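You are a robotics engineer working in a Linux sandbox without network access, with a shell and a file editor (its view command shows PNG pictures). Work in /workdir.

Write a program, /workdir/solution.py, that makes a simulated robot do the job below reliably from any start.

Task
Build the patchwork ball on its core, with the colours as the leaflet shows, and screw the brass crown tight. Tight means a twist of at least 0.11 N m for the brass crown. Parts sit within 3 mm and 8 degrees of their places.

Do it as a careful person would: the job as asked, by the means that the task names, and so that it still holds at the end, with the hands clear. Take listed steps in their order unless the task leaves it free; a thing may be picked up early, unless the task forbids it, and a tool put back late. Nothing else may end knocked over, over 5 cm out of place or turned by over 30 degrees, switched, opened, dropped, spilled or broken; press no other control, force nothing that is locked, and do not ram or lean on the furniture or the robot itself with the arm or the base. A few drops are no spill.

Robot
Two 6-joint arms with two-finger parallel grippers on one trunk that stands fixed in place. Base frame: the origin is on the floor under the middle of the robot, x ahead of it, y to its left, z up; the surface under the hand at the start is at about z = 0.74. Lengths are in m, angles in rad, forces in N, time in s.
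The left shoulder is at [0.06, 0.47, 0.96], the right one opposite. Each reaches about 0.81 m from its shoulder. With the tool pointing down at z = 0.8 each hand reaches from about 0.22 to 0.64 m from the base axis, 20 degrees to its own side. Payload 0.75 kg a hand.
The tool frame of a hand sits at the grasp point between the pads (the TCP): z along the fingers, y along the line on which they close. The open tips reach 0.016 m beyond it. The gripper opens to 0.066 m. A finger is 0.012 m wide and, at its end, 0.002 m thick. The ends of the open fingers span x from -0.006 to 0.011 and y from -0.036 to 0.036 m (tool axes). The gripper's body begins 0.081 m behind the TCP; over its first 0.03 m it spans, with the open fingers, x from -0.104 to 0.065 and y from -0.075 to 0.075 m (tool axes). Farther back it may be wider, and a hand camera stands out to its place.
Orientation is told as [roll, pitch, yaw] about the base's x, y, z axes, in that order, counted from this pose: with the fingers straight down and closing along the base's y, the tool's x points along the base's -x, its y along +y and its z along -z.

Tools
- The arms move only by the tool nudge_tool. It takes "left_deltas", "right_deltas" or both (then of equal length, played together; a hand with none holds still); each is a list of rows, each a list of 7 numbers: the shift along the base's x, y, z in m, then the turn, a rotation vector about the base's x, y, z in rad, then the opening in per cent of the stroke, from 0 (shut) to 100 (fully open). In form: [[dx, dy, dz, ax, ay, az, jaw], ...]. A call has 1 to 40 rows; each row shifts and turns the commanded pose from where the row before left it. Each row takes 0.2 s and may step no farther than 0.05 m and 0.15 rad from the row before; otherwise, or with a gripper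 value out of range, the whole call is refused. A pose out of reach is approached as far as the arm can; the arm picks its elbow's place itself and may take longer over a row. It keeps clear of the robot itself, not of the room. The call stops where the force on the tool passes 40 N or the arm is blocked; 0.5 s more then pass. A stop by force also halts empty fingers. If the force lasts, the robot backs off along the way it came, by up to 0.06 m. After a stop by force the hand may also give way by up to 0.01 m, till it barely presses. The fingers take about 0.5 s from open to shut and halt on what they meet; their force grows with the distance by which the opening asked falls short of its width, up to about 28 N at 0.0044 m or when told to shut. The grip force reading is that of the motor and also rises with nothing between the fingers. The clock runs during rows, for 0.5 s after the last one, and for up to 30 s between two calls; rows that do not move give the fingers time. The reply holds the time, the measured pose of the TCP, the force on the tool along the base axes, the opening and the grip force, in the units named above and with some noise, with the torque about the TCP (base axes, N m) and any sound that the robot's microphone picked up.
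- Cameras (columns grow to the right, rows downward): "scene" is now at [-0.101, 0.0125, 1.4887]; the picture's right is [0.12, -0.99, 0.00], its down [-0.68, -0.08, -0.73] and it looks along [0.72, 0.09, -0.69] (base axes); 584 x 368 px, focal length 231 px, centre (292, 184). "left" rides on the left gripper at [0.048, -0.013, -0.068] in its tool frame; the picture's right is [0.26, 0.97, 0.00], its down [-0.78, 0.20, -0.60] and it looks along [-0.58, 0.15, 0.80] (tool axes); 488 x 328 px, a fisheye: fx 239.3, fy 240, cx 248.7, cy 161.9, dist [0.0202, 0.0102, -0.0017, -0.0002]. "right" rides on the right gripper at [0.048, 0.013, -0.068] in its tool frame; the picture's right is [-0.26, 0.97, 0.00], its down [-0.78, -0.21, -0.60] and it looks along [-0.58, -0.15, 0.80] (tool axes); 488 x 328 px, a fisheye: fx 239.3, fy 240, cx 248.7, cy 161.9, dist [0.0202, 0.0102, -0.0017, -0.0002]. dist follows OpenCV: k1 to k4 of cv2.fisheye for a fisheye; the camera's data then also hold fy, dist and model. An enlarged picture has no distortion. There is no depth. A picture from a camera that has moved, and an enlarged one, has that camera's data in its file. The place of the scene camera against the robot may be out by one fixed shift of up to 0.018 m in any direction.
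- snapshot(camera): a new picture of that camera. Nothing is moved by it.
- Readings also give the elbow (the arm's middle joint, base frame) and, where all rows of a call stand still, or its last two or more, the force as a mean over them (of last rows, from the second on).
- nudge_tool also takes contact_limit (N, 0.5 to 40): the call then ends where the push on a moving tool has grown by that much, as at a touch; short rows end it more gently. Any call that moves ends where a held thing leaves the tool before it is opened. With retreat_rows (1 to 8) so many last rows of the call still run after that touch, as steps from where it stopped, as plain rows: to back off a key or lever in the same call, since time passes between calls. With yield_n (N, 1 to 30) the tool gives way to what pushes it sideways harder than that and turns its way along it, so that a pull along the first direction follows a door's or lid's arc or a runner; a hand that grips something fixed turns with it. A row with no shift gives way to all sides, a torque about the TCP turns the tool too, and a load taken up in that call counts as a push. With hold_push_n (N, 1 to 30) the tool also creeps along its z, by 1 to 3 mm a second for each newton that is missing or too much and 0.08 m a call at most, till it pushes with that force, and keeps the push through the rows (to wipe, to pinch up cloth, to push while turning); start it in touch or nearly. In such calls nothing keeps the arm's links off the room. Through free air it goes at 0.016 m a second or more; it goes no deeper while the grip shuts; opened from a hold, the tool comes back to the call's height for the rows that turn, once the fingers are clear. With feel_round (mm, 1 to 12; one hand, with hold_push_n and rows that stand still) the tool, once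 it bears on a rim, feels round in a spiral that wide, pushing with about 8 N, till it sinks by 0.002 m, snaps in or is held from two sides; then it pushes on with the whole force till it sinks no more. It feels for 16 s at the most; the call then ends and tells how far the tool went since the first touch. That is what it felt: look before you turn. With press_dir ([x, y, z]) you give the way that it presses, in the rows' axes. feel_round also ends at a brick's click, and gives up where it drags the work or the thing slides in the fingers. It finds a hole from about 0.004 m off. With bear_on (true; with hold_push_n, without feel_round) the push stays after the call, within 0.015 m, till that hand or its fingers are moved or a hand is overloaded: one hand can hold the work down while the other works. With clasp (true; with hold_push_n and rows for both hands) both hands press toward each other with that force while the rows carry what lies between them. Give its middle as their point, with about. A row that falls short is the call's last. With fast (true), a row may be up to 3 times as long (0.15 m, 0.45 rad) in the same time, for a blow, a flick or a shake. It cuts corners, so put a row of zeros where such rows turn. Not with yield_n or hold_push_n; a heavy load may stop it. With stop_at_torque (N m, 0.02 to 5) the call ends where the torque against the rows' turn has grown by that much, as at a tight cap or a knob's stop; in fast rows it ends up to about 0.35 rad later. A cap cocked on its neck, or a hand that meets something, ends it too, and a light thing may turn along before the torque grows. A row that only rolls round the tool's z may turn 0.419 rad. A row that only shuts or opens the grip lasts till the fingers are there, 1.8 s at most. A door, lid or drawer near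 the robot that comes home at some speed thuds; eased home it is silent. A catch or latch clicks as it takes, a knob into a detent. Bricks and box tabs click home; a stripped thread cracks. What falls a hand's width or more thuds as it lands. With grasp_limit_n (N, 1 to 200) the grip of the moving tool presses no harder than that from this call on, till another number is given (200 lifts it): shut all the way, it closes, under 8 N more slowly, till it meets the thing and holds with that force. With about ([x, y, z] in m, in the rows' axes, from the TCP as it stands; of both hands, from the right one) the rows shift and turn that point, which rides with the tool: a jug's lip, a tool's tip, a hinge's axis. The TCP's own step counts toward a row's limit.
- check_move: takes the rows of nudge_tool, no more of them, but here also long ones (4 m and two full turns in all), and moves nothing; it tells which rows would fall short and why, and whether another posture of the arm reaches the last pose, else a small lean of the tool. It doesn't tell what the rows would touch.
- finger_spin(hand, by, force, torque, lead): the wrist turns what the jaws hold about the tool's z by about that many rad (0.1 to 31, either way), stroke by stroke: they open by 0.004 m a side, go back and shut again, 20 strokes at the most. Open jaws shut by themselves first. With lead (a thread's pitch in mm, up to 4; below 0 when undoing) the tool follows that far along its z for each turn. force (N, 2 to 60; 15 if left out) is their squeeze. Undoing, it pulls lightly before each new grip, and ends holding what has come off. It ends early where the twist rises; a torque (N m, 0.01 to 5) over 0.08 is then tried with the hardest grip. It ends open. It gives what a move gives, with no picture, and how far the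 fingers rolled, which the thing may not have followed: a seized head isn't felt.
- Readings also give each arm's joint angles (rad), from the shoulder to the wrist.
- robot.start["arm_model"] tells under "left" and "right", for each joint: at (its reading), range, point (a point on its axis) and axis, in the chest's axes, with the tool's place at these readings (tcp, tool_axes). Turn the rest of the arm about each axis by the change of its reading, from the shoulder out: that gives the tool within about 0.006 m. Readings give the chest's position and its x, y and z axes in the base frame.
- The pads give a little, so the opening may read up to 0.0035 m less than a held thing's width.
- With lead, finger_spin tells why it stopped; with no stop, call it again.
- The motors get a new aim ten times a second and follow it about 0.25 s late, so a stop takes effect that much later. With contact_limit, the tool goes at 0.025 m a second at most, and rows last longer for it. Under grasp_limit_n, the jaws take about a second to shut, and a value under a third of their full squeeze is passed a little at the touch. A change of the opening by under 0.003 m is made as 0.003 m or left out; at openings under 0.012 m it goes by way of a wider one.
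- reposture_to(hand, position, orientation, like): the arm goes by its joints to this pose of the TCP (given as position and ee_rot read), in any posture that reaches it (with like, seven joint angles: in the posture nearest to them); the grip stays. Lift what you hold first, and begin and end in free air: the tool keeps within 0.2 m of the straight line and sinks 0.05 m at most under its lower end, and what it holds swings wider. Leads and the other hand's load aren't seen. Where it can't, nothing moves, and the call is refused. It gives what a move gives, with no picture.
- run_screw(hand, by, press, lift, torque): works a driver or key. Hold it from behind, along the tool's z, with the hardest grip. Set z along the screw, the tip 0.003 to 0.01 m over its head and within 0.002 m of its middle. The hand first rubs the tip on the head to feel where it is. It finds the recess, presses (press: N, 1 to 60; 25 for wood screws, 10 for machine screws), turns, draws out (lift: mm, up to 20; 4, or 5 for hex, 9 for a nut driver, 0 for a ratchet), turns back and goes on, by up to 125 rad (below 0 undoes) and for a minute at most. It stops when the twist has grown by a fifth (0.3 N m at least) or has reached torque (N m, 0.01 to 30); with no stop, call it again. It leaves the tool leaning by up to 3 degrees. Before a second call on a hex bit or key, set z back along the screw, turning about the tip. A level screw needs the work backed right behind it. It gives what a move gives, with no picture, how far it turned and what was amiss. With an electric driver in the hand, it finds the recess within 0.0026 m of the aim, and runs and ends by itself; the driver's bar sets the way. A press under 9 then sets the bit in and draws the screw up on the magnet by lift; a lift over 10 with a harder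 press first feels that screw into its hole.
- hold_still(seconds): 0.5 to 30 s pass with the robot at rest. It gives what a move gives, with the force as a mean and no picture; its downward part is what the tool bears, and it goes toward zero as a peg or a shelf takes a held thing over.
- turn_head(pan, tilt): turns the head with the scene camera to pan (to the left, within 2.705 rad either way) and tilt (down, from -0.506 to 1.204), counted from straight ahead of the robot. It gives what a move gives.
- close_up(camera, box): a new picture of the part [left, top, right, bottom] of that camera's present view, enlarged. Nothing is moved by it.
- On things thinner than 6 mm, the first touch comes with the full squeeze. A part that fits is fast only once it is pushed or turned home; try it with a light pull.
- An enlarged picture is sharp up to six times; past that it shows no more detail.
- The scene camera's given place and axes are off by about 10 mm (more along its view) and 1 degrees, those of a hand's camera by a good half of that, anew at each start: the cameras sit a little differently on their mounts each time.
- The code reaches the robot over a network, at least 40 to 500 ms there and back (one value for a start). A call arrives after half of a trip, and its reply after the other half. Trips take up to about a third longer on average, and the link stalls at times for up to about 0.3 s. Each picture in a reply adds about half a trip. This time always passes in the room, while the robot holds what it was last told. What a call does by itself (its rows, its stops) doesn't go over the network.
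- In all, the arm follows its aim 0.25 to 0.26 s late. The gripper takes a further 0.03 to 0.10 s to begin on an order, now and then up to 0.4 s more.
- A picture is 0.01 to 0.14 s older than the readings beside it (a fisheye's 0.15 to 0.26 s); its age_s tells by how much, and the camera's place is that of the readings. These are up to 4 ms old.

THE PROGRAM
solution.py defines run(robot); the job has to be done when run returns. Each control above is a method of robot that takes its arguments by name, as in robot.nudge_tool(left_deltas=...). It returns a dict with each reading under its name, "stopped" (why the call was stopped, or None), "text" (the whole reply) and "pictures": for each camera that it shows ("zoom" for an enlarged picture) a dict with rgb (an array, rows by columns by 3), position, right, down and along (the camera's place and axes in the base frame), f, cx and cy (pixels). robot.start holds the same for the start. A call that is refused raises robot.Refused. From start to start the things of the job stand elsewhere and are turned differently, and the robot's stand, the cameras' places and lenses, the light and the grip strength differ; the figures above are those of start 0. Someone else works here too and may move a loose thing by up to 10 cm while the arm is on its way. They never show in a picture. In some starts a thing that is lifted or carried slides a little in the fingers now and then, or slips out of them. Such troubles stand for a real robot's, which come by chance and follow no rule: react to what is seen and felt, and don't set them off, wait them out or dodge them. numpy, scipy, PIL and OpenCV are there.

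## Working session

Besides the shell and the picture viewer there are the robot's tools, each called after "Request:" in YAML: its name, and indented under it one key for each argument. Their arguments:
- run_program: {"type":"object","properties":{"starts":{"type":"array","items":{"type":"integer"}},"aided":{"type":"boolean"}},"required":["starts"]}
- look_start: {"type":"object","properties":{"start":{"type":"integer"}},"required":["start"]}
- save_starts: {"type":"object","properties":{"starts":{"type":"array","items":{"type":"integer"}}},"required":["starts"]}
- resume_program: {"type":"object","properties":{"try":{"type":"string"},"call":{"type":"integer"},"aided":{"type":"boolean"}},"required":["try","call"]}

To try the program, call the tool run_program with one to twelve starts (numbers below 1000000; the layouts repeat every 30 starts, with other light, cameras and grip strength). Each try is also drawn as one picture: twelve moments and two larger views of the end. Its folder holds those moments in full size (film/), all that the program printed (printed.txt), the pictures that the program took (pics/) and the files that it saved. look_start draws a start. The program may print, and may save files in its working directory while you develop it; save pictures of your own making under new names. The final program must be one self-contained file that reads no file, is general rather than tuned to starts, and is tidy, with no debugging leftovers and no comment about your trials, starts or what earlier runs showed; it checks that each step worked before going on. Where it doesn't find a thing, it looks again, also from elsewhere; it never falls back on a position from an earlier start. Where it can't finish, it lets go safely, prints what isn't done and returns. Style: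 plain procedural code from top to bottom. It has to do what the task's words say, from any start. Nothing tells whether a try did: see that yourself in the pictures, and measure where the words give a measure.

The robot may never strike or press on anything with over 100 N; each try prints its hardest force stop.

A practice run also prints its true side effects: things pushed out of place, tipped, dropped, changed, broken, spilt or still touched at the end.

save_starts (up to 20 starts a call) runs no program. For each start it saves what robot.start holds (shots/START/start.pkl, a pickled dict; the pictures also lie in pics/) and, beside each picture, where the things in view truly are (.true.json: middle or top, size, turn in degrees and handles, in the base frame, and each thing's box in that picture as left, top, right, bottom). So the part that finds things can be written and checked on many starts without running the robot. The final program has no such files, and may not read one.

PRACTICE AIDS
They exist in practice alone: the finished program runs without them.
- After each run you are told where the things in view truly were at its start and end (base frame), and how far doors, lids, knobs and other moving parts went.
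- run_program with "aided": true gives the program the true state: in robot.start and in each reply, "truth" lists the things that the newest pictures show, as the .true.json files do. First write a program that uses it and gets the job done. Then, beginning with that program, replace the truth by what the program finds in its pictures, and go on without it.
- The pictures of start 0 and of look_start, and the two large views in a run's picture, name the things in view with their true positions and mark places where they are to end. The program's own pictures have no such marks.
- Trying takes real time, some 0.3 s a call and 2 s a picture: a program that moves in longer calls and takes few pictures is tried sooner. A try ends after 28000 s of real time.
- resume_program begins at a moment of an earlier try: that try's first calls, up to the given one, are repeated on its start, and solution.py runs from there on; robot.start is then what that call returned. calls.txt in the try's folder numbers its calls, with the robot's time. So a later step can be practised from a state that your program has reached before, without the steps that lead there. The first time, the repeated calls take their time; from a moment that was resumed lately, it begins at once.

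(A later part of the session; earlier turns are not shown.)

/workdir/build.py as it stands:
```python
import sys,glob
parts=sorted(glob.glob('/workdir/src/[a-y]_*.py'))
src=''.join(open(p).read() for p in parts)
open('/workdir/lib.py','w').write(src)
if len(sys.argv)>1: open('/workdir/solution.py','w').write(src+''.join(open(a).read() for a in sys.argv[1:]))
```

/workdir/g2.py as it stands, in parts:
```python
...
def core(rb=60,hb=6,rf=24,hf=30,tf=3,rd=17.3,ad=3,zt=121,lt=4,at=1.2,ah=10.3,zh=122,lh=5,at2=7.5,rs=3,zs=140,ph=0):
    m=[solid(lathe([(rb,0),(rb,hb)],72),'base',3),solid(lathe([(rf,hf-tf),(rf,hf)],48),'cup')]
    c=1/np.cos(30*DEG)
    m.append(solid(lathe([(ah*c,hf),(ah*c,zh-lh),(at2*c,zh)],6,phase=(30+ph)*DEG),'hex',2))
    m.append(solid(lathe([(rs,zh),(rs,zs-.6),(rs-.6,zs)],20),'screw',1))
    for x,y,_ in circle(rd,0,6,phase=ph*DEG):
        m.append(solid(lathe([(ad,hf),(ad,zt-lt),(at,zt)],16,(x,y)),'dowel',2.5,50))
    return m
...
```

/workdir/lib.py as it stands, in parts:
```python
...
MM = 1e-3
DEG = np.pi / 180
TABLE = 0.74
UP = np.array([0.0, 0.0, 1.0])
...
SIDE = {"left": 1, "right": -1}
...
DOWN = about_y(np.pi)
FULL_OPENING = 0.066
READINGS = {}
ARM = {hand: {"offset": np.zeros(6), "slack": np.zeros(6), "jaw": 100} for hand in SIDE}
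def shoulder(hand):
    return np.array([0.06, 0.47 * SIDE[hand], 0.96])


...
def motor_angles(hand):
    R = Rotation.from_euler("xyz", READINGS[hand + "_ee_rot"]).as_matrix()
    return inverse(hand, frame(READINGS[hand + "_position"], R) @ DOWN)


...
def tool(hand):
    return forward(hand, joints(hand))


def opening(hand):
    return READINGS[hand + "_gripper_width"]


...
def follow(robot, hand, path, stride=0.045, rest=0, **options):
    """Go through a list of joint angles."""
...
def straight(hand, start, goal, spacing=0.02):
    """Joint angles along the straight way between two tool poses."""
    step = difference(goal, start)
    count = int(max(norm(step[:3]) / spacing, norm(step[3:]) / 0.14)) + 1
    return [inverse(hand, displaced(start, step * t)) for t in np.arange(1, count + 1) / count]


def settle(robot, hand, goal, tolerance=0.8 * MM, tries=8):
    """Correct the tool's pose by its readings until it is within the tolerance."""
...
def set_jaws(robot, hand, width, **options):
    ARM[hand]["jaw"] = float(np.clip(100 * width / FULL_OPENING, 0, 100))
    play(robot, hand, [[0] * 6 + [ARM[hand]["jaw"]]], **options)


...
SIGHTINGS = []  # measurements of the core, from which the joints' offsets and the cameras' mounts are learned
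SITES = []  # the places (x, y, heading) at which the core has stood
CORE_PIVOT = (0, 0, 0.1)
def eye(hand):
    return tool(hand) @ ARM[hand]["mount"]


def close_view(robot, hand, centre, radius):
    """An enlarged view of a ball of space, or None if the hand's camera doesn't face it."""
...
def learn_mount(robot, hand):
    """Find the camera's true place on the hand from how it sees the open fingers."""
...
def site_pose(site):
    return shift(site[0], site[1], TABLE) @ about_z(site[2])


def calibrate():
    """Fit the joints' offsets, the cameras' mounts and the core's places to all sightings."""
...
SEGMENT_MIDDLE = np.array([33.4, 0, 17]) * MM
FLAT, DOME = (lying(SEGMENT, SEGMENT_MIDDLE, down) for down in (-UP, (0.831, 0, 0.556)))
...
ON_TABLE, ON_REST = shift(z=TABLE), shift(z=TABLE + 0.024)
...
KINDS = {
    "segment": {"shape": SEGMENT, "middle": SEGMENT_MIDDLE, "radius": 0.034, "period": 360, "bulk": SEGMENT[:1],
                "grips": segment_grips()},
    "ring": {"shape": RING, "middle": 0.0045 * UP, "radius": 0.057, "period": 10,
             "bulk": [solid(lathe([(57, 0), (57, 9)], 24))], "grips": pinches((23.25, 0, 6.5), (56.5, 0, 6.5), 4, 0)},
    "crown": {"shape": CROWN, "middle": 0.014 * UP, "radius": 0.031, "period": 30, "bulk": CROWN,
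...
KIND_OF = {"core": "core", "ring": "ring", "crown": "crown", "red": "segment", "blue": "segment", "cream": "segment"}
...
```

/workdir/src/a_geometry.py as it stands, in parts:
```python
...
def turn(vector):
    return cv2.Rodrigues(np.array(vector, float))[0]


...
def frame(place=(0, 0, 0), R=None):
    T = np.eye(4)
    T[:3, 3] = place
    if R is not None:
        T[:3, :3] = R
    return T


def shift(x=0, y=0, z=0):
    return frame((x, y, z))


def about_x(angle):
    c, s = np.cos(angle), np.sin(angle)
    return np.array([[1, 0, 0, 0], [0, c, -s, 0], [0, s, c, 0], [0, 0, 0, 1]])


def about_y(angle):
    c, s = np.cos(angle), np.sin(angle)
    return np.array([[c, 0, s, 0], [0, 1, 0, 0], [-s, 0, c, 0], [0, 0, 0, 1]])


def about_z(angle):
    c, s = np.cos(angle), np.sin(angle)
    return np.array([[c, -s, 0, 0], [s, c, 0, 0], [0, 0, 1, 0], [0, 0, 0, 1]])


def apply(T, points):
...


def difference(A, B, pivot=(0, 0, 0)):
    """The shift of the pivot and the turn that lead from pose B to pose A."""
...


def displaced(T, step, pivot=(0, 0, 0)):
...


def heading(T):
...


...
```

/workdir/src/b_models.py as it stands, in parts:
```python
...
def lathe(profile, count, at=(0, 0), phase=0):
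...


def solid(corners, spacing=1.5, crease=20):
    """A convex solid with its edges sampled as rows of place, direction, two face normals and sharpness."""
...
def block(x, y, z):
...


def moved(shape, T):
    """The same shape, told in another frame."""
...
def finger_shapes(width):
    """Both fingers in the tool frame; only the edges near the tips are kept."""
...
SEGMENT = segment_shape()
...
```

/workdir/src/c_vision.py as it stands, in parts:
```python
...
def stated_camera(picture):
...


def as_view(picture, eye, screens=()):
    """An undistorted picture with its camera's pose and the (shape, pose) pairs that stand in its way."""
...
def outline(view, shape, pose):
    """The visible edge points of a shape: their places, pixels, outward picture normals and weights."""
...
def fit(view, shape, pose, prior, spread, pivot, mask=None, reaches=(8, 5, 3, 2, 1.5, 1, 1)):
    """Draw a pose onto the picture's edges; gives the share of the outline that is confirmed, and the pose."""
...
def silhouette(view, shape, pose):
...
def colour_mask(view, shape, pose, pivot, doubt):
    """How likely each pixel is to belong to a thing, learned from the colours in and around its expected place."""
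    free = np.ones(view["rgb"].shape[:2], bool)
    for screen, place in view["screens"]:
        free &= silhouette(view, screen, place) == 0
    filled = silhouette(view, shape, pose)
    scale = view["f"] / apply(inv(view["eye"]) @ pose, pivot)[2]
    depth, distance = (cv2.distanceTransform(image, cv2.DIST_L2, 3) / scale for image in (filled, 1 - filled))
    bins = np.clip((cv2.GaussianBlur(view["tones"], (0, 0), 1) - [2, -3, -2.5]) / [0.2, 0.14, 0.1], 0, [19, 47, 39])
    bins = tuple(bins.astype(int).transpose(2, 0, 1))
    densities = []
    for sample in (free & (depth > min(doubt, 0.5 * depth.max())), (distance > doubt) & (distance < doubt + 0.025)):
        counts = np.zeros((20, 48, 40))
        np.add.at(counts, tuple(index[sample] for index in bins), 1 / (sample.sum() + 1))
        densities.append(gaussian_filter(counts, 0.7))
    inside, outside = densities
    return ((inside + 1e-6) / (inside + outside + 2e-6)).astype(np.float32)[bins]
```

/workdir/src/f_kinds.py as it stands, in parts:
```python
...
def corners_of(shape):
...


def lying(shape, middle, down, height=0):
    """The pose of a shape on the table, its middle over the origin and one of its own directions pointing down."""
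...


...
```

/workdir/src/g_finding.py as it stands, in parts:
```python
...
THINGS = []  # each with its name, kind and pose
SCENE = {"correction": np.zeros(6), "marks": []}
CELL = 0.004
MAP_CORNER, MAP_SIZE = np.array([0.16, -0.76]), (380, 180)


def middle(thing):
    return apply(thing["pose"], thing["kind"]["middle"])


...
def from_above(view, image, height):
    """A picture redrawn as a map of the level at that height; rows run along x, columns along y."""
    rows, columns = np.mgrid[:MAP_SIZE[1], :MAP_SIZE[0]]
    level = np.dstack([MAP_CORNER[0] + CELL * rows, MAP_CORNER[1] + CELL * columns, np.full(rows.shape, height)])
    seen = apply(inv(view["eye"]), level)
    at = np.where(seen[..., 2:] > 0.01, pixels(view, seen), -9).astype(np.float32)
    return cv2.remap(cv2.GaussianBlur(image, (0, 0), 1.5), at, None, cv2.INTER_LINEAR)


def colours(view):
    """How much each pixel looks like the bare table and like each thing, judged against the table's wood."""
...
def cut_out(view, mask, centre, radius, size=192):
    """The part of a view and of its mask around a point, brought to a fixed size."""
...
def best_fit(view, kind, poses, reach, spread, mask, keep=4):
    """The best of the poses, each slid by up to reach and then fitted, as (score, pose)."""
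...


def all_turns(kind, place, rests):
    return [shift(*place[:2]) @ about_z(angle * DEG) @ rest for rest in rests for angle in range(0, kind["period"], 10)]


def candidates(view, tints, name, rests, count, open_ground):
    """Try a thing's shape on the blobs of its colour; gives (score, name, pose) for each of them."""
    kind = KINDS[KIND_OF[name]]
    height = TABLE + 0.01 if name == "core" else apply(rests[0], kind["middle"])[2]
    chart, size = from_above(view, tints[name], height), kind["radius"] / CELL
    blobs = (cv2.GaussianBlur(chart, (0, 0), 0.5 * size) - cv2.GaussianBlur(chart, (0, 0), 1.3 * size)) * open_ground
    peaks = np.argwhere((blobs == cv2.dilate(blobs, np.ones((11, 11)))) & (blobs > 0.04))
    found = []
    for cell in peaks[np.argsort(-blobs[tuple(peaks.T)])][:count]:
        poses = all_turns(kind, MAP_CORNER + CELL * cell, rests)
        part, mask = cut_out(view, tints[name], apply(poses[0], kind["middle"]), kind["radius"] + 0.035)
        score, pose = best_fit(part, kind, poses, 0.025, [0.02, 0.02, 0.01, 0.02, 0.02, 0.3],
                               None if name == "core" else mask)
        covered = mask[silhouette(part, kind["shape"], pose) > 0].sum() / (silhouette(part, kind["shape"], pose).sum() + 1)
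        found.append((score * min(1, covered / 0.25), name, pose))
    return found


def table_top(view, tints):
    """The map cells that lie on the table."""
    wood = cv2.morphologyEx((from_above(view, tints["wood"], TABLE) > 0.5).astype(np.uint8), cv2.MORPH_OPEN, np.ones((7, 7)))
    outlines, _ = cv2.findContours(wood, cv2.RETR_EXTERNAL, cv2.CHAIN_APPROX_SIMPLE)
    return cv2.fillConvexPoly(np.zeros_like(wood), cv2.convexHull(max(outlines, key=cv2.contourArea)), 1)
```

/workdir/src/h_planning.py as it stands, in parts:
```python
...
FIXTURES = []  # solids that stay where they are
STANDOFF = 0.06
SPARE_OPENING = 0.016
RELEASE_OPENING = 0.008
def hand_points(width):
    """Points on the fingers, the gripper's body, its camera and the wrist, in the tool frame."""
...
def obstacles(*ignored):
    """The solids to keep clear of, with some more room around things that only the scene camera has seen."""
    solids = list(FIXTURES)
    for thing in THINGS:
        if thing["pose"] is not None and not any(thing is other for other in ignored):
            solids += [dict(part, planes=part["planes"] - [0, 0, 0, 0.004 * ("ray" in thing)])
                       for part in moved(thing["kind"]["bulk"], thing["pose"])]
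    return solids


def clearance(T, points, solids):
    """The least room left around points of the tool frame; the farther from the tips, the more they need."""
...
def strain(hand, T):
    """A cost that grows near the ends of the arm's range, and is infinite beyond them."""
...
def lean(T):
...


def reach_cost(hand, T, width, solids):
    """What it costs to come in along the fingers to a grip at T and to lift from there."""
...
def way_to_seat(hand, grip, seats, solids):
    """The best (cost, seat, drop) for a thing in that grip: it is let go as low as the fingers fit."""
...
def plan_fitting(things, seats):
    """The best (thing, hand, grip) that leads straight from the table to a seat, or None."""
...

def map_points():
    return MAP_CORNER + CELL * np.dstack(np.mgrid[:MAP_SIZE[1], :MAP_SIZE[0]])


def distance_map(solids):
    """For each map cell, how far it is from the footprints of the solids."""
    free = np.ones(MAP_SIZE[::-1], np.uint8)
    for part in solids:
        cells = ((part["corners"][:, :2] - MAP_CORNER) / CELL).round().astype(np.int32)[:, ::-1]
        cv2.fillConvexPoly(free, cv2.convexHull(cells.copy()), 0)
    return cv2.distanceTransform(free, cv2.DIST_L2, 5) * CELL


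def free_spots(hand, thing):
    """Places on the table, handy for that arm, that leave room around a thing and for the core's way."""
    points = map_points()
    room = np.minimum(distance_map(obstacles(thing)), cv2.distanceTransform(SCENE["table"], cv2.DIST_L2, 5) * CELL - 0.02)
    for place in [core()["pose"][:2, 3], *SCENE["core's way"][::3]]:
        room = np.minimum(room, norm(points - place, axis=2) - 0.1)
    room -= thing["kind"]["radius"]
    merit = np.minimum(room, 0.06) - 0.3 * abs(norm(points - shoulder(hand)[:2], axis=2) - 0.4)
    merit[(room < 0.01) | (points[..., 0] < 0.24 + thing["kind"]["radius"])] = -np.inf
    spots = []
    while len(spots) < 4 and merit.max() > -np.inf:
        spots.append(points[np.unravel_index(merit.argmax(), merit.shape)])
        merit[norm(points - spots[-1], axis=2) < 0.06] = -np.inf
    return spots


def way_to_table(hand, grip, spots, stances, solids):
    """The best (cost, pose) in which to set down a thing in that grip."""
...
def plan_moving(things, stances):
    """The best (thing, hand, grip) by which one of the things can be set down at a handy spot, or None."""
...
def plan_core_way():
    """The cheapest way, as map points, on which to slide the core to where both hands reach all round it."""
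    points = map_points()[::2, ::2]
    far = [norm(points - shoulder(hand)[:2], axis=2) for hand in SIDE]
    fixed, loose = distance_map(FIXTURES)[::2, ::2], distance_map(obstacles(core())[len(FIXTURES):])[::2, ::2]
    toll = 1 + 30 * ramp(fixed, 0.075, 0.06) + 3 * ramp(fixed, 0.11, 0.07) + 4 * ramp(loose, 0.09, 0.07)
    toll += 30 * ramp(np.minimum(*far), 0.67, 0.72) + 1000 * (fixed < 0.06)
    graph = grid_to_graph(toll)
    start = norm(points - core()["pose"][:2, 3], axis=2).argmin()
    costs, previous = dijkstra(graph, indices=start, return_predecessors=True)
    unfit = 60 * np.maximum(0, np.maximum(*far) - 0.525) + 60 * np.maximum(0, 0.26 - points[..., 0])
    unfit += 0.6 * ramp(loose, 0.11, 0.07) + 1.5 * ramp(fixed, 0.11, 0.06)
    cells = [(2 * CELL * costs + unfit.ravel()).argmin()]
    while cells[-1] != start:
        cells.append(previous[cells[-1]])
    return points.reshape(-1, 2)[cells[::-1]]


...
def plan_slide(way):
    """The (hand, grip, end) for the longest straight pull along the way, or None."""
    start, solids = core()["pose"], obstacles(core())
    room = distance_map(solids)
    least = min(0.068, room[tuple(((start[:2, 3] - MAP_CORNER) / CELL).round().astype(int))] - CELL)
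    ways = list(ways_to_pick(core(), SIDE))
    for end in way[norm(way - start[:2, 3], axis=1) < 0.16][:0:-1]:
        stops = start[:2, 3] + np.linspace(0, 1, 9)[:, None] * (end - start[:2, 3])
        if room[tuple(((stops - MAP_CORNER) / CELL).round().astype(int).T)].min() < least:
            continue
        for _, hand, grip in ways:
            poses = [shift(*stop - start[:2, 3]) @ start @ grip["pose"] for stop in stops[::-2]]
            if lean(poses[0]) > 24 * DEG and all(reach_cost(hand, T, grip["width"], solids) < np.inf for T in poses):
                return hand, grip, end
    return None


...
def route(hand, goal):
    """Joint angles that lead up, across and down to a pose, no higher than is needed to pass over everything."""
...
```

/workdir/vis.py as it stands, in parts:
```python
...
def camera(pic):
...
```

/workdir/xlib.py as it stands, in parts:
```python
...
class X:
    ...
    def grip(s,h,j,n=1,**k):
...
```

```bash
cd /workdir; python3 - <<'E'
s=open('src/c_vision.py').read()
s=s.replace('''    free = np.ones(view["rgb"].shape[:2], bool)
    for screen, place in view["screens"]:
        free &= silhouette(view, screen, place) == 0
''','''    free = silhouette(view, *view["screens"][0]) == 0
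''')
open('src/c_vision.py','w').write(s)

s=open('src/g_finding.py').read()
s=s.replace('''SCENE = {"correction": np.zeros(6), "marks": []}''','''SCENE = {"marks": [], "core's way": []}''')
s=s.replace('''def middle(thing):''','''def core():
    return THINGS[0]


def middle(thing):''')
s=s.replace('''    rows, columns = np.mgrid[:MAP_SIZE[1], :MAP_SIZE[0]]
    level = np.dstack([MAP_CORNER[0] + CELL * rows, MAP_CORNER[1] + CELL * columns, np.full(rows.shape, height)])
    seen = apply(inv(view["eye"]), level)
''','''    seen = apply(inv(view["eye"]), np.dstack([MAP, np.full(MAP.shape[:2], height)]))
''')
s=s.replace('''MAP_CORNER, MAP_SIZE = np.array([0.16, -0.76]), (380, 180)''','''MAP = np.array([0.16, -0.76]) + CELL * np.dstack(np.mgrid[:180, :380])  # the x and y of each cell of the table's map''')
old=s[s.index('def candidates('):s.index('def table_top')]
new='''def candidates(view, tints, name, count, open_ground):
    """Try a thing's shape on the blobs of its colour; gives (score, name, pose) for each of them."""
    kind = KINDS[KIND_OF[name]]
    height = TABLE + 0.01 if name == "core" else apply(kind["rests"][0], kind["middle"])[2]
    chart, size = from_above(view, tints[name], height), kind["radius"] / CELL
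    blobs = (cv2.GaussianBlur(chart, (0, 0), 0.5 * size) - cv2.GaussianBlur(chart, (0, 0), 1.3 * size)) * open_ground
    peaks = np.argwhere((blobs == cv2.dilate(blobs, np.ones((11, 11)))) & (blobs > 0.04))
    found = []
    for cell in peaks[np.argsort(-blobs[tuple(peaks.T)])][:count]:
        poses = all_turns(kind, MAP[tuple(cell)])
        part, mask = cut_out(view, tints[name], apply(poses[0], kind["middle"]), kind["radius"] + 0.035)
        score, pose = best_fit(part, kind, poses, 0.025, [0.02, 0.02, 0.002, 0.02, 0.02, 0.3],
                               None if name == "core" else mask, 6)
        inside = silhouette(part, kind["shape"], pose)
        found.append((score * min(1, 4 * (mask * inside).sum() / (inside.sum() + 1)), name, pose))
    return found


def find_missing(view, ground):
    """Give a pose to those things without one that show in the view."""
    tints, open_ground, found = colours(view), ground.copy(), []
    for thing in THINGS:
        if thing["pose"] is not None:
            open_ground[norm(MAP - middle(thing)[:2], axis=2) < 0.8 * thing["kind"]["radius"]] = 0
    for name in KIND_OF:
        count = sum(thing["name"] == name for thing in missing())
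        if count:
            found += candidates(view, tints, name, 2 * count + 3, open_ground)
    for score, name, pose in sorted(found, key=score_of, reverse=True):
        thing = next((thing for thing in missing() if thing["name"] == name), None)
        if thing and score > 0.42:
            centre = apply(pose, thing["kind"]["middle"])
            if all(other["pose"] is None or norm((middle(other) - centre)[:2]) > 0.03 for other in THINGS):
                thing.update(pose=pose, doubt=0.025, ray=apply(inv(view["eye"]), centre))


def missing():
    return [thing for thing in THINGS if thing["pose"] is None and "grip" not in thing]


'''
s=s.replace(old,new)
s=s.replace('''def all_turns(kind, place, rests):
    return [shift(*place[:2]) @ about_z(angle * DEG) @ rest for rest in rests for angle in range(0, kind["period"], 10)]''','''def all_turns(kind, place):
    return [shift(*place[:2]) @ about_z(angle * DEG) @ rest
            for rest in kind["rests"] for angle in range(0, kind["period"], 10)]''')
open('src/g_finding.py','w').write(s)

s=open('src/h_planning.py').read()
s=s.replace('''def map_points():
    return MAP_CORNER + CELL * np.dstack(np.mgrid[:MAP_SIZE[1], :MAP_SIZE[0]])
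''','''def cells_of(places):
    return ((places[..., :2] - MAP[0, 0]) / CELL).round().astype(np.int32)
''')
s=s.replace('np.ones(MAP_SIZE[::-1], np.uint8)','np.ones(MAP.shape[:2], np.uint8)')
s=s.replace('''        cells = ((part["corners"][:, :2] - MAP_CORNER) / CELL).round().astype(np.int32)[:, ::-1]
        cv2.fillConvexPoly(free, cv2.convexHull(cells.copy()), 0)''','''        cv2.fillConvexPoly(free, cv2.convexHull(cells_of(part["corners"])[:, ::-1].copy()), 0)''')
s=s.replace('points = map_points()\n','points = MAP\n').replace('map_points()[::2, ::2]','MAP[::2, ::2]')
s=s.replace('room[tuple(((start[:2, 3] - MAP_CORNER) / CELL).round().astype(int))]','room[tuple(cells_of(start[:3, 3]))]')
s=s.replace('room[tuple(((stops - MAP_CORNER) / CELL).round().astype(int).T)]','room[tuple(cells_of(stops).T)]')
s=s.replace('0.004 * ("ray" in thing)','0.15 * thing["doubt"]')
open('src/h_planning.py','w').write(s)
E
cat > src/i_looking.py <<'E'


# ---------------------------------------------------------------- moving about and looking

def park(robot, hand):
    goal = shift(0.3, 0.55 * SIDE[hand], 1.08) @ DOWN
    if norm(difference(goal, tool(hand))[:3]) > 0.06:
        follow(robot, hand, route(hand, goal))


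def travel(robot, hand, goal):
    park(robot, "left" if hand == "right" else "right")
    return follow(robot, hand, route(hand, goal), rest=1)


def glide(robot, hand, goal, stride=0.02, **options):
    path = [q for q in straight(hand, tool(hand), goal) if q is not None]
    return follow(robot, hand, path, stride, rest=1, **options)


def scene_view(robot):
    """The whole table, pieced together from enlarged pictures of the scene camera."""
    for hand in SIDE:
        park(robot, hand)
    READINGS.update(robot.turn_head(pan=0, tilt=0.9))
    rows, columns = SCENE["picture"]["rgb"].shape[:2]
    width = int(min(0.6 * SCENE["picture"]["f"], columns / 3))
    height = round(width * rows / columns)
    tiles = [[robot.close_up(camera="scene", box=[left, top, left + width, top + height])["pictures"]["zoom"]
              for left in range(columns // 2 - 3 * width // 2, columns // 2 + width, width)]
             for top in (rows // 2 - height, rows // 2)]
    picture = dict(tiles[0][0], rgb=np.vstack([np.hstack([tile["rgb"] for tile in row]) for row in tiles]))
    SCENE.setdefault("stated", stated_camera(picture))
    return as_view(picture, SCENE.setdefault("eye", SCENE["stated"]))


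def survey(robot):
    view = scene_view(robot)
    SCENE["table"] = table_top(view, colours(view))
    find_missing(view, cv2.erode(SCENE["table"], np.ones((9, 9))))


def along_ray(eye_pose, ray, height):
    direction = eye_pose[:3, :3] @ ray
    return eye_pose[:3, 3] + direction * (height - eye_pose[2, 3]) / direction[2]


def measured(thing, pose):
    """Take over a hand camera's measurement, and correct the scene camera's place with it."""
    def misfits(step):
        eye_pose = displaced(SCENE["stated"], step)
        misses = [(along_ray(eye_pose, ray, point[2]) - point)[:2] / 0.003 for ray, point in SCENE["marks"]]
        return np.concatenate([miss / (1 + miss @ miss / 9) ** 0.4 for miss in misses] + [step / 0.015])

    thing.update(pose=pose, doubt=0.004)
    if "ray" in thing:
        SCENE["marks"].append((thing.pop("ray"), middle(thing)))
        SCENE["eye"] = displaced(SCENE["stated"], least_squares(misfits, np.zeros(6), x_scale=0.01).x)
        for other in THINGS:
            if "ray" in other:
                other["pose"] = frame(along_ray(SCENE["eye"], other["ray"], middle(other)[2]) - middle(other)) @ other["pose"]


def lose(thing):
    thing["pose"] = None
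    thing.pop("ray", None)
    thing.pop("grip", None)


def view_of(robot, hand, kind, pose, reach):
    """An enlarged view of a thing, which knows what stands in its way, and the mask of the thing's colours."""
    centre = apply(pose, kind["middle"])
    view = close_view(robot, hand, centre, kind["radius"] + reach + 0.004)
    view["screens"] += [(thing["kind"]["shape"], thing["pose"]) for thing in THINGS
                        if thing["pose"] is not None and thing["pose"] is not pose and norm(middle(thing) - centre) < 0.15]
    load = ARM[hand].get("load")
    if load and load["kind"] is not kind:
        view["screens"].append((load["kind"]["shape"], held_pose(hand)))
    return view, None if kind is core()["kind"] else colour_mask(view, kind["shape"], pose, kind["middle"], 0.5 * reach)


def look_at(robot, hand, thing):
    """Measure a thing that stands on something; tell whether it is still about there."""
    kind, guess, reach = thing["kind"], thing["pose"], thing["doubt"] + 0.006
    view, mask = view_of(robot, hand, kind, guess, reach)
    spread = [0.02, 0.02, 0.002, 0.03, 0.03, 0.3]
    poses = [displaced(guess, [0, 0, 0, 0, 0, angle * DEG], kind["middle"]) for angle in (0, -9, 9)]
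    score, pose = best_fit(view, kind, poses, reach, spread, mask)
    if score < 0.58 and thing is not core():
        score, pose = max((score, pose), best_fit(view, kind, all_turns(kind, middle(thing)), 0.03, spread, mask, 8), key=score_of)
    if score < 0.42:
        lose(thing)
        return False
    measured(thing, pose)
    return True


def held_pose(hand):
    return tool(hand) @ inv(ARM[hand]["load"]["grip"]["pose"])


def look_in_hand(robot, hand):
    """Measure how the load sits in the fingers; tell whether it was made out."""
    thing = ARM[hand]["load"]
    kind, guess = thing["kind"], held_pose(hand)
    view, mask = view_of(robot, hand, kind, guess, 0.008)
    spread = [0.004] * 3 + [0.1] * 3
    score, pose = best_fit(view, kind, [guess], 0.005, spread, mask, 2)
    if score < 0.58:
        swings = [tool(hand) @ shift(z=0.01 + slip) @ about_y(angle * DEG) @ shift(z=-0.01) @ inv(thing["grip"]["pose"])
                  for angle in range(-50, 51, 10) for slip in (0, 0.005)]
        score, pose = max((score, pose), best_fit(view, kind, swings, 0.012, spread, mask), key=score_of)
    if score > 0.4:
        thing["grip"] = dict(thing["grip"], pose=inv(pose) @ tool(hand))
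    return score > 0.4


def facing(hand, point, spin, roll, distance):
    """A tool pose that faces a point from as nearly above as the arm allows."""
    bearing = np.arctan2(*(point - shoulder(hand))[1::-1])
    for extra in np.arange(0, 0.3, 0.03):
        for tilt in np.arange(15, 56, 5) * DEG:
            T = (frame(point) @ about_z(bearing) @ about_x(roll * DEG) @ about_y(-tilt) @ about_z(spin * DEG) @ DOWN
                 @ shift(z=-distance - extra))
            if strain(hand, T) < 0.3 and clearance(T, hand_points(FULL_OPENING), obstacles()) > 0.015:
                return T
    return None


def sight_core(robot, hand, reach):
    """Measure the bare core freely, and learn the arm's errors from it."""
    guess = core()["pose"]
    view = close_view(robot, hand, apply(guess, 0.07 * UP), 0.085 + reach / 2)
    poses = [shift(z=reach * height) @ guess @ about_z(angle * DEG) for height in (0, -0.3, 0.3) for angle in (0, -8, 8)]
    score, pose = best_fit(view, core()["kind"], poses, reach, [0.02] * 3 + [0.1] * 3, None)
    if score > 0.5:
        SIGHTINGS.append((hand, motor_angles(hand), inv(eye(hand)) @ pose, len(SITES) - 1))
        calibrate()
        core()["pose"] = site_pose(SITES[-1])
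    return score > 0.5


def new_site():
    SITES.append(np.r_[core()["pose"][:2, 3], heading(core()["pose"])])


def study_core(robot, hand, views):
    """Look at the core from several sides; tell whether it was seen from most of them."""
    seen = 0
    for spin, roll in views:
        first = not any(sighting[0] == hand for sighting in SIGHTINGS)
        goal = facing(hand, apply(core()["pose"], CORE_PIVOT), spin, roll, 0.13 if first else 0.1)
        if goal is not None:
            travel(robot, hand, goal)
            seen += sight_core(robot, hand, 0.06 if first else 0.03)
    return seen > len(views) / 2
E
cat > src/j_handling.py <<'E'


# ---------------------------------------------------------------- handling things

def take_hold(robot, hand, thing, grip):
    """Look at a thing from close by, go in and shut the fingers on it."""
    planned = thing["pose"] @ grip["pose"]
    ARM[hand]["jaw"] = 100 * min(1, (grip["width"] + SPARE_OPENING) / FULL_OPENING)
    travel(robot, hand, planned @ shift(z=-STANDOFF))
    if not look_at(robot, hand, thing):
        return False
    goal = thing["pose"] @ grip["pose"]
    miss = difference(goal, planned)
    if norm(miss[:3]) > 0.015 or norm(miss[3:]) > 12 * DEG or reach_cost(hand, goal, grip["width"], obstacles(thing)) == np.inf:
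        return False
    glide(robot, hand, goal @ shift(z=-0.04))
    glide(robot, hand, shift(z=0.002) @ goal, 0.012)
    settle(robot, hand, goal, 1.2 * MM, 3)
    set_jaws(robot, hand, 0)
    if abs(opening(hand) - grip["width"]) > 0.012:
        let_go(robot, hand, FULL_OPENING, tool(hand) @ shift(z=-STANDOFF))
        thing["doubt"] = 0.025
        return False
    return True


def let_go(robot, hand, width, retreat):
    set_jaws(robot, hand, width)
    ARM[hand].pop("load", {}).pop("grip", None)
    glide(robot, hand, retreat)


def holding(hand):
    """Tell whether the load is still in the fingers; if it isn't, it counts as lost."""
    thing = ARM[hand].get("load")
    if thing and opening(hand) < 0.4 * thing["grip"]["width"]:
        lose(ARM[hand].pop("load"))
    return "load" in ARM[hand]


def pick_up(robot, thing, hand, grip):
    if not take_hold(robot, hand, thing, grip):
        return False
    thing.update(grip=dict(grip, pose=inv(thing["pose"]) @ tool(hand)), pose=None)
    ARM[hand]["load"] = thing
    glide(robot, hand, shift(z=0.04) @ tool(hand), 0.01)
    if holding(hand):
        look_in_hand(robot, hand)
    return holding(hand)


def set_down(robot, hand, stances):
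    """Put the load on a free spot of the table, in the first of the stances that its grip allows."""
    thing = ARM[hand]["load"]
    spots, solids = free_spots(hand, thing), obstacles()
    _, pose = way_to_table(hand, thing["grip"], spots, stances, solids)
    if pose is None:
        goal = shift(*spots[0]) @ DOWN
        lowest = apply(goal @ inv(thing["grip"]["pose"]), corners_of(thing["kind"]["bulk"]))[:, 2].min()
        pose = shift(z=TABLE + 0.002 - min(lowest, -0.016)) @ goal @ inv(thing["grip"]["pose"])
    goal = pose @ thing["grip"]["pose"]
    travel(robot, hand, shift(z=0.03) @ goal)
    if holding(hand):
        glide(robot, hand, goal, 0.008)
        settle(robot, hand, goal, 1.5 * MM, 1)
    if holding(hand):
        pose = held_pose(hand)
        let_go(robot, hand, opening(hand) + SPARE_OPENING, tool(hand) @ shift(z=-STANDOFF))
        thing.update(pose=pose, doubt=0.02)
        look_at(robot, hand, thing)


def stances_for(name, flat_side_up):
    """How a thing may be let go on the table so that it ends as it is needed; a segment rolls onto its dome."""
    if KIND_OF[name] != "segment":
        return [ON_TABLE]
    angles = (124, 150, 180, 100, 80) if flat_side_up else (0, 15, 30, 42)
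    return [lying(SEGMENT, SEGMENT_MIDDLE, (np.sin(angle * DEG), 0, -np.cos(angle * DEG))) for angle in angles]


def move_aside(robot, things, flat_side_up=False):
    """Bring one of the things to a handy spot; tell whether there was a way to try."""
    for thing in things:
        stances = stances_for(thing["name"], flat_side_up)
        plan = plan_moving([thing], stances)
        if plan:
            if pick_up(robot, *plan):
                set_down(robot, plan[1], stances)
            return True
    return False


def pull_core(robot, hand, grip, end):
    """Slide the heavy core over the table, easing some of its weight."""
    if not take_hold(robot, hand, core(), grip):
        return
    held = inv(tool(hand)) @ core()["pose"]
    goal = shift(*end - core()["pose"][:2, 3]) @ tool(hand)
    step = difference(goal, tool(hand))[:3]
    aim = frame(0.012 * step / norm(step) + 0.008 * UP) @ goal
    glide(robot, hand, shift(z=0.008) @ tool(hand))
    glide(robot, hand, shift(z=-0.008) @ aim, 0.008)
    lag = difference(aim, tool(hand))[:3]
    glide(robot, hand, frame(-0.8 * lag) @ tool(hand), 0.008)
    pose = tool(hand) @ held
    core().update(pose=site_pose([*pose[:2, 3], heading(pose)]), doubt=0.015)
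    let_go(robot, hand, FULL_OPENING, tool(hand) @ shift(z=-STANDOFF))
    look_at(robot, hand, core())


def bring_core_near(robot):
    """Clear a way and slide the core to where both hands can work on it."""
    for _ in range(30):
        find_all(robot, [core()])
        way = SCENE["core's way"] = plan_core_way()
        loose = [(min(norm(way - middle(thing)[:2], axis=1).min(), norm(way[-1] - middle(thing)[:2]) - 0.02)
                  - thing["kind"]["radius"], thing) for thing in THINGS[1:] if thing["pose"] is not None and not fixed(thing)]
        loose = sorted(loose, key=score_of)
        if move_aside(robot, [thing for room, thing in loose if room < 0.072]):
            continue
        if norm(way[-1] - way[0]) < 0.012:
            break
        plan = plan_slide(way)
        if plan:
            pull_core(robot, *plan)
        elif not move_aside(robot, [thing for room, thing in loose if room < 0.13]):
            break
    SCENE["core's way"] = []


def fixed(thing):
    """Tell whether a thing still sits on its peg or rest."""
    return apply(thing["pose"], corners_of(thing["kind"]["bulk"]))[:, 2].min() > TABLE + 0.007


def find_all(robot, things):
    if any(thing["pose"] is None for thing in things):
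        survey(robot)
    lost = [thing["name"] for thing in things if thing["pose"] is None]
    if lost:
        raise RuntimeError(f"the {lost[0]} part can't be found")


def over_seat(hand, seat, height):
    return shift(z=height) @ core()["pose"] @ seat["pose"] @ ARM[hand]["load"]["grip"]["pose"]


def seat_miss(pose, seat):
    """How a pose lies against a seat, in the core's axes: the shift of its hole and its turn."""
    return difference(inv(core()["pose"]) @ pose, seat["pose"], seat["hole"])


def check_core(robot, hand, near):
    """Measure the core from beside a pose, where the load hides the least of it."""
    points, solids = hand_points(FULL_OPENING), obstacles()
    options = []
    for x, y in [(x, y) for x in (-0.08, -0.04, 0, 0.04, 0.08) for y in (-0.06, 0, 0.06)]:
        T = near @ shift(x, y)
        T = shift(z=max(0, near[2, 3] - T[2, 3])) @ T
        if strain(hand, T) < np.inf and clearance(T, points, solids) > 0.005:
            view = {"eye": T @ ARM[hand]["mount"], "f": 240, "centre": np.array([200, 190]), "rgb": np.zeros((380, 400)),
                    "screens": [(finger_shapes(opening(hand)), T),
                                (ARM[hand]["load"]["kind"]["shape"], T @ inv(ARM[hand]["load"]["grip"]["pose"]))]}
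            options.append((len(outline(view, core()["kind"]["shape"], core()["pose"])["at"]) * (1 - np.hypot(x, y)), T))
    travel(robot, hand, max(options, key=score_of, default=(0, near))[1])
    if not holding(hand):
        return False
    kind, pose = core()["kind"], core()["pose"]
    view, _ = view_of(robot, hand, kind, pose, 0.01)
    score, pose = best_fit(view, kind, [pose], 0.008, [0.005, 0.005, 0.001, 0.002, 0.002, 0.01], None, 2)
    if score > 0.42:
        core()["pose"] = site_pose([*pose[:2, 3], heading(pose)])
    return score > 0.42


def thread_on(robot, hand, seats):
    """Lower the load onto a seat's dowel, as far as the fingers fit; gives the seat and the height left, or None."""
    for _ in range(4):
        _, seat, drop = way_to_seat(hand, ARM[hand]["load"]["grip"], seats, obstacles())
        if seat is None or not check_core(robot, hand, over_seat(hand, seat, seat["entry"] + 0.025)):
            return None
        travel(robot, hand, over_seat(hand, seat, seat["entry"] + 0.008))
        if not holding(hand) or not look_in_hand(robot, hand):
            return None
        _, seat, drop = way_to_seat(hand, ARM[hand]["load"]["grip"], [seat], obstacles())
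        if seat is None:
            continue
        glide(robot, hand, over_seat(hand, seat, seat["entry"]), 0.006)
        settle(robot, hand, over_seat(hand, seat, seat["entry"]), seat["aim"], 6)
        for height in sorted({max(drop, seat["entry"] - 0.016), drop}, reverse=True):
            glide(robot, hand, over_seat(hand, seat, height), 0.006 if height > drop else 0.01)
            if not holding(hand) or not look_in_hand(robot, hand):
                return None
            miss = seat_miss(held_pose(hand), seat) - [0, 0, height, 0, 0, 0]
            if norm(miss[:2]) > 0.003 or miss[2] > 0.005 or norm(miss[3:5]) > 6 * DEG:
                break
        else:
            return seat, drop
        glide(robot, hand, shift(z=seat["entry"] + 0.015 - height) @ tool(hand), 0.01)
        if not holding(hand):
            return None
    return None
E
cat > src/k_job.py <<'E'


# ---------------------------------------------------------------- the job

def segment_seats(slots, lower):
    pose = shift(z=0.0775) @ about_x(np.pi) if lower else shift(z=0.0865)
    return [{"pose": about_z(slot * 60 * DEG) @ pose, "hole": (0.01965, 0, 0.021), "entry": 0.096 if lower else 0.045,
             "drop": 0.02 if lower else 0.026, "lean": 55 * DEG, "aim": 0.9 * MM} for slot in slots]


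def ring_seats():
    return [{"pose": shift(z=0.0775) @ about_z(angle * DEG), "hole": (0, 0, 0), "entry": 0.054, "drop": 0.042,
             "lean": 12 * DEG, "aim": 0.9 * MM} for angle in range(0, 360, 30)]


def crown_seats():
    return [{"pose": shift(z=0.1285) @ about_z(angle * DEG), "hole": (0, 0, 0), "entry": 0.015, "drop": 0.004,
             "lean": 4 * DEG, "aim": 0.6 * MM} for angle in range(0, 360, 45)]


def bring_to_seat(robot, name, seats, flat_side_up=False):
    """Fetch a part and thread it on; gives the hand that holds it, the seat and the height left above that."""
    for _ in range(14):
        things = [thing for thing in THINGS if thing["name"] == name]
        find_all(robot, things)
        if KIND_OF[name] == "segment":
            things.sort(key=lambda thing: thing["pose"][2, 2], reverse=not flat_side_up)
            things = things[:len(seats)]
        plan = plan_fitting(things, seats)
        if plan is None:
            things.sort(key=lambda thing: min(norm(middle(thing) - shoulder(hand)) for hand in SIDE))
            if not move_aside(robot, things, flat_side_up):
                raise RuntimeError(f"the {name} part is out of reach")
        elif pick_up(robot, *plan):
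            hand = plan[1]
            threaded = thread_on(robot, hand, seats)
            if threaded:
                return hand, *threaded
            if holding(hand):
                set_down(robot, hand, stances_for(name, flat_side_up))
    raise RuntimeError(f"the {name} part wouldn't go on")


def add_to_ball(thing, pose):
    THINGS[:] = [other for other in THINGS if other is not thing]
    kind, place = core()["kind"], inv(core()["pose"]) @ pose
    core()["kind"] = dict(kind, shape=kind["shape"] + moved(thing["kind"]["shape"], place),
                          bulk=kind["bulk"] + moved(thing["kind"]["bulk"], place))


def inspect_seat(robot, hand, kind, seat):
    """The pose of a part that has been let go over its seat, or None if it isn't there."""
    seated = core()["pose"] @ seat["pose"]
    view, mask = view_of(robot, hand, kind, seated, 0.012)
    poses = [displaced(seated, [0, 0, height, 0, 0, angle * DEG], seat["hole"])
             for height in np.arange(0, seat["drop"], 0.005) for angle in (0, -7, 7)]
    fits = [fit(view, kind["shape"], pose, pose, [0.001, 0.001, 0.004, 0.03, 0.03, 0.1], seat["hole"], mask) for pose in poses]
    score, pose = max(fits, key=score_of)
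    return pose if score > 0.4 else None


def fit_part(robot, name, seats, flat_side_up=False):
    """Put one part on one of the seats; gives that seat."""
    for _ in range(4):
        hand, seat, drop = bring_to_seat(robot, name, seats, flat_side_up)
        thing = ARM[hand]["load"]
        settle(robot, hand, over_seat(hand, seat, drop), 1.2 * MM, 2)
        let_go(robot, hand, opening(hand) + RELEASE_OPENING, shift(z=0.065 - drop) @ tool(hand))
        pose = inspect_seat(robot, hand, thing["kind"], seat)
        if pose is not None:
            add_to_ball(thing, pose)
            return seat
    raise RuntimeError(f"the {name} part wouldn't stay on")


def screw_crown(robot):
    hand, seat, drop = bring_to_seat(robot, "crown", crown_seats())
    for _ in range(4):
        reply = robot.finger_spin(hand=hand, by=31, force=15, torque=0.15, lead=1)
        READINGS.update(reply)
        print(reply["text"][-600:])


def note_fixtures():
    """The peg board, the ring's rest, the robot's own plate, and the leaflet behind the farthest thing."""
    known = [thing for thing in THINGS if thing["pose"] is not None]
    pegs = [apply(thing["pose"], (0.01965, 0, 0))[:2] for thing in known if thing["pose"][2, 2] < -0.9]
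    if pegs:
        centre, sides, angle = cv2.minAreaRect(np.float32(pegs))
        x, y = np.array(sides) / 2 / MM + 41
        FIXTURES.extend(moved([block((-x, x), (-y, y), (0, 13))], shift(*centre, TABLE) @ about_z(angle * DEG)))
    for peg in pegs:
        FIXTURES.extend(moved([block((-5, 5), (-5, 5), (0, 35))], shift(*peg, TABLE)))
    for thing in known:
        if thing["name"] == "ring":
            FIXTURES.extend(moved([solid(lathe([(59, 0), (59, 22)], 16))], shift(*middle(thing)[:2], TABLE)))
    farthest = max(middle(thing)[0] + thing["kind"]["radius"] for thing in known)
    FIXTURES.extend(moved([block((0, 50), (-700, 700), (0, 260))], shift(farthest + 0.012, 0, TABLE)))
    FIXTURES.extend(moved([block((-200, 165), (-700, 700), (0, 95))], shift(z=TABLE)))


def prepare(robot):
    """Find everything, learn the arms' errors on the core, and slide it to where both hands reach it."""
    for name in ["core", "ring", "crown"] + 4 * ["red", "blue", "cream"]:
        THINGS.append({"name": name, "kind": KINDS[KIND_OF[name]], "pose": None})
    SCENE["picture"] = robot.start["pictures"]["scene"]
    for hand in SIDE:
        learn_mount(robot, hand)
    find_all(robot, [core()])
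    new_site()
    for hand in SIDE:
        if not study_core(robot, hand, [(0, 0), (70, 15), (130, -15), (-60, -15), (-120, 15)]):
            raise RuntimeError("the core can't be made out")
    measured(core(), core()["pose"])
    for hand in ("right", "left"):
        holders = [thing for thing in THINGS[1:] if thing["pose"] is not None and fixed(thing)]
        thing = min(holders, key=lambda thing: SIDE[hand] * -middle(thing)[1])
        travel(robot, hand, facing(hand, middle(thing), 0, 0, 0.09))
        look_at(robot, hand, thing)
    note_fixtures()
    bring_core_near(robot)
    new_site()
    for hand in ("right", "left"):
        study_core(robot, hand, [(0, 0), (110, -10), (-110, 10)])


def build_layer(robot, colours, lower):
    for slot, name in enumerate(colours):
        seats = segment_seats((slot, slot + 3), lower)
        while seats:
            taken = fit_part(robot, name, seats, lower)
            seats = [seat for seat in seats if seat is not taken]


def run(robot):
    READINGS.update(robot.start)
    prepare(robot)
    build_layer(robot, ("red", "blue", "cream"), True)
    fit_part(robot, "ring", ring_seats())
    build_layer(robot, ("blue", "cream", "red"), False)
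    screw_crown(robot)
E
python3 build.py
cat > mock.py <<'E'
# kinematic dry run of the planner on the true layouts
import sys,time,lib; from lib import *; from truth import things
np.set_printoptions(precision=2,suppress=True,linewidth=170)
def pose_of(t):
    k=t['name'].split()[-1]; c=np.array(t['centre'])
    if k=='segment':
        T=frame(c)@about_z(t['yaw']*DEG); return t['name'].split()[0],(T@about_x(np.pi) if t['tilt']>90 else T)@shift(-.0333,0,-.021)
    if k=='ring': return k,frame([*c[:2],.764])
    if k=='crown': return k,frame([*c[:2],.74])
    if k=='stand': return 'core',frame([*c[:2],.74])@about_z(t['yaw']*DEG)
LOG=[]
def pick_up(robot,thing,hand,grip):
    T=thing['pose']@grip['pose']; LOG.append('%s%s%d%s'%(thing['name'][:3],hand[0].upper(),lean(T)/DEG,'*'*(grip['cost']>1)))
    thing.update(grip=grip,pose=None); ARM[hand]['load']=thing; return True
def set_down(robot,hand,stances):
    thing=ARM[hand].pop('load'); _,pose=way_to_table(hand,thing['grip'],free_spots(hand,thing),stances,obstacles()); del thing['grip']
    if stances[0][2,2]<0: pose=shift(*apply(pose,SEGMENT_MIDDLE)[:2])@about_z(np.arctan2(pose[1,1],pose[0,1])-np.pi/2-(np.arctan2(DOME[1,1],DOME[0,1])-np.pi/2))@DOME
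    elif thing['kind'] is KINDS['segment']: pose=shift(*apply(pose,SEGMENT_MIDDLE)[:2])@about_z(np.arctan2(pose[1,1],pose[0,1])-np.pi/2)@FLAT
    else: pose=shift(z=-.001)@pose
    thing['pose']=pose; LOG[-1]='('+LOG[-1]+')'
def pull_core(robot,hand,grip,end):
    LOG.append('pull%s%d>%d,%d'%(hand[0].upper(),lean(core()['pose']@grip['pose'])/DEG,*end*100)); core()['pose']=shift(*end-core()['pose'][:2,3])@core()['pose']
def thread_on(robot,hand,seats):
    c,seat,drop=way_to_seat(hand,ARM[hand]['load']['grip'],seats,obstacles()); LOG[-1]+='/%d'%round(drop*1e3); return seat,drop
def fit_part(robot,name,seats,up=False):
    hand,seat,drop=lib.bring_to_seat(robot,name,seats,up); thing=ARM[hand].pop('load'); add_to_ball(thing,core()['pose']@seat['pose']); return seat
for f in (pick_up,set_down,pull_core,thread_on,fit_part): setattr(lib,f.__name__,f)
def setup(s):
    THINGS.clear(); FIXTURES.clear(); LOG.clear(); SCENE["core's way"]=[]
    for t in things(s):
        p=pose_of(t)
        if p: THINGS.append(dict(name=p[0],kind=KINDS[KIND_OF[p[0]]],pose=p[1],doubt=.01))
    THINGS.sort(key=lambda t:t['name']!='core'); ys=[t['pose'][1,3] for t in THINGS]
    SCENE['table']=((MAP[...,1]>min(min(ys)-.1,-.5))&(MAP[...,1]<max(ys)+.1)&(MAP[...,0]>.17)).astype(np.uint8); note_fixtures()
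if __name__=='__main__':
  for s in eval(sys.argv[1]):
    setup(s); t0=time.time()
    try:
        bring_core_near(None); LOG.append('|'); build_layer(None,("red","blue","cream"),True); fit_part(None,'ring',ring_seats()); build_layer(None,("blue","cream","red"),False); fit_part(None,'crown',crown_seats())
    except RuntimeError as e: LOG.append('FAIL '+str(e))
    print(s,'%.0fs'%(time.time()-t0),*LOG,flush=True)
E
export OMP_NUM_THREADS=1 OPENBLAS_NUM_THREADS=1; timeout 500 python3 mock.py "range(4)"
```

```text
0 34s (bluL0) pullR24>44,0 pullL24>28,0 | redL0/0 redL0/0 bluL0/12 bluL0/12 creL0/12 creL4/12 (rinR14) (rinR0) (rinR0) (rinR0) (rinR0) (rinR0) (rinR0) (rinR0) (rinR0) (rinR0) (rinR0) (rinR0) (rinR0) (rinR0) FAIL the ring part wouldn't go on
1 36s (croL0) pullL29>63,43 pullL24>50,52 pullL24>36,47 pullL24>26,34 pullL24>28,19 pullL24>28,4 pullL24>28,0 | redL0/0 redL4/0 bluL0/12 bluL0/12 creL0/12 creL0/12 (rinR0) (rinR0) (rinR0) (rinR0) (rinR0) (rinR0) (rinR0) (rinR0) (rinR0) (rinR0) (rinR0) (rinR0) (rinR0) (rinR0) FAIL the ring part wouldn't go on
2 33s (creR0) pullR25>48,-12 pullR24>36,-5 pullL24>27,0 | redL0/0 redL0/0 bluL0/12 bluL0/12 creL0/12 creL4/12 (rinR24) (rinR0) (rinR0) (rinR0) (rinR0) (rinR0) (rinR0) (rinR0) (rinR0) (rinR0) (rinR0) (rinR0) (rinR0) (rinR0) FAIL the ring part wouldn't go on
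3 40s (creR0) pullR24>41,-7 pullR24>28,0 | redL0/0 redL0/0 bluL0/12 bluL0/12 creL0/12 creL0/12 (rinR45) (rinR0) (rinR0) (rinR0) (rinR0) (rinR0) (rinR0) (rinR0) (rinR0) (rinR0) (rinR0) (rinR0) (rinR0) (rinR0) FAIL the ring part wouldn't go on
```

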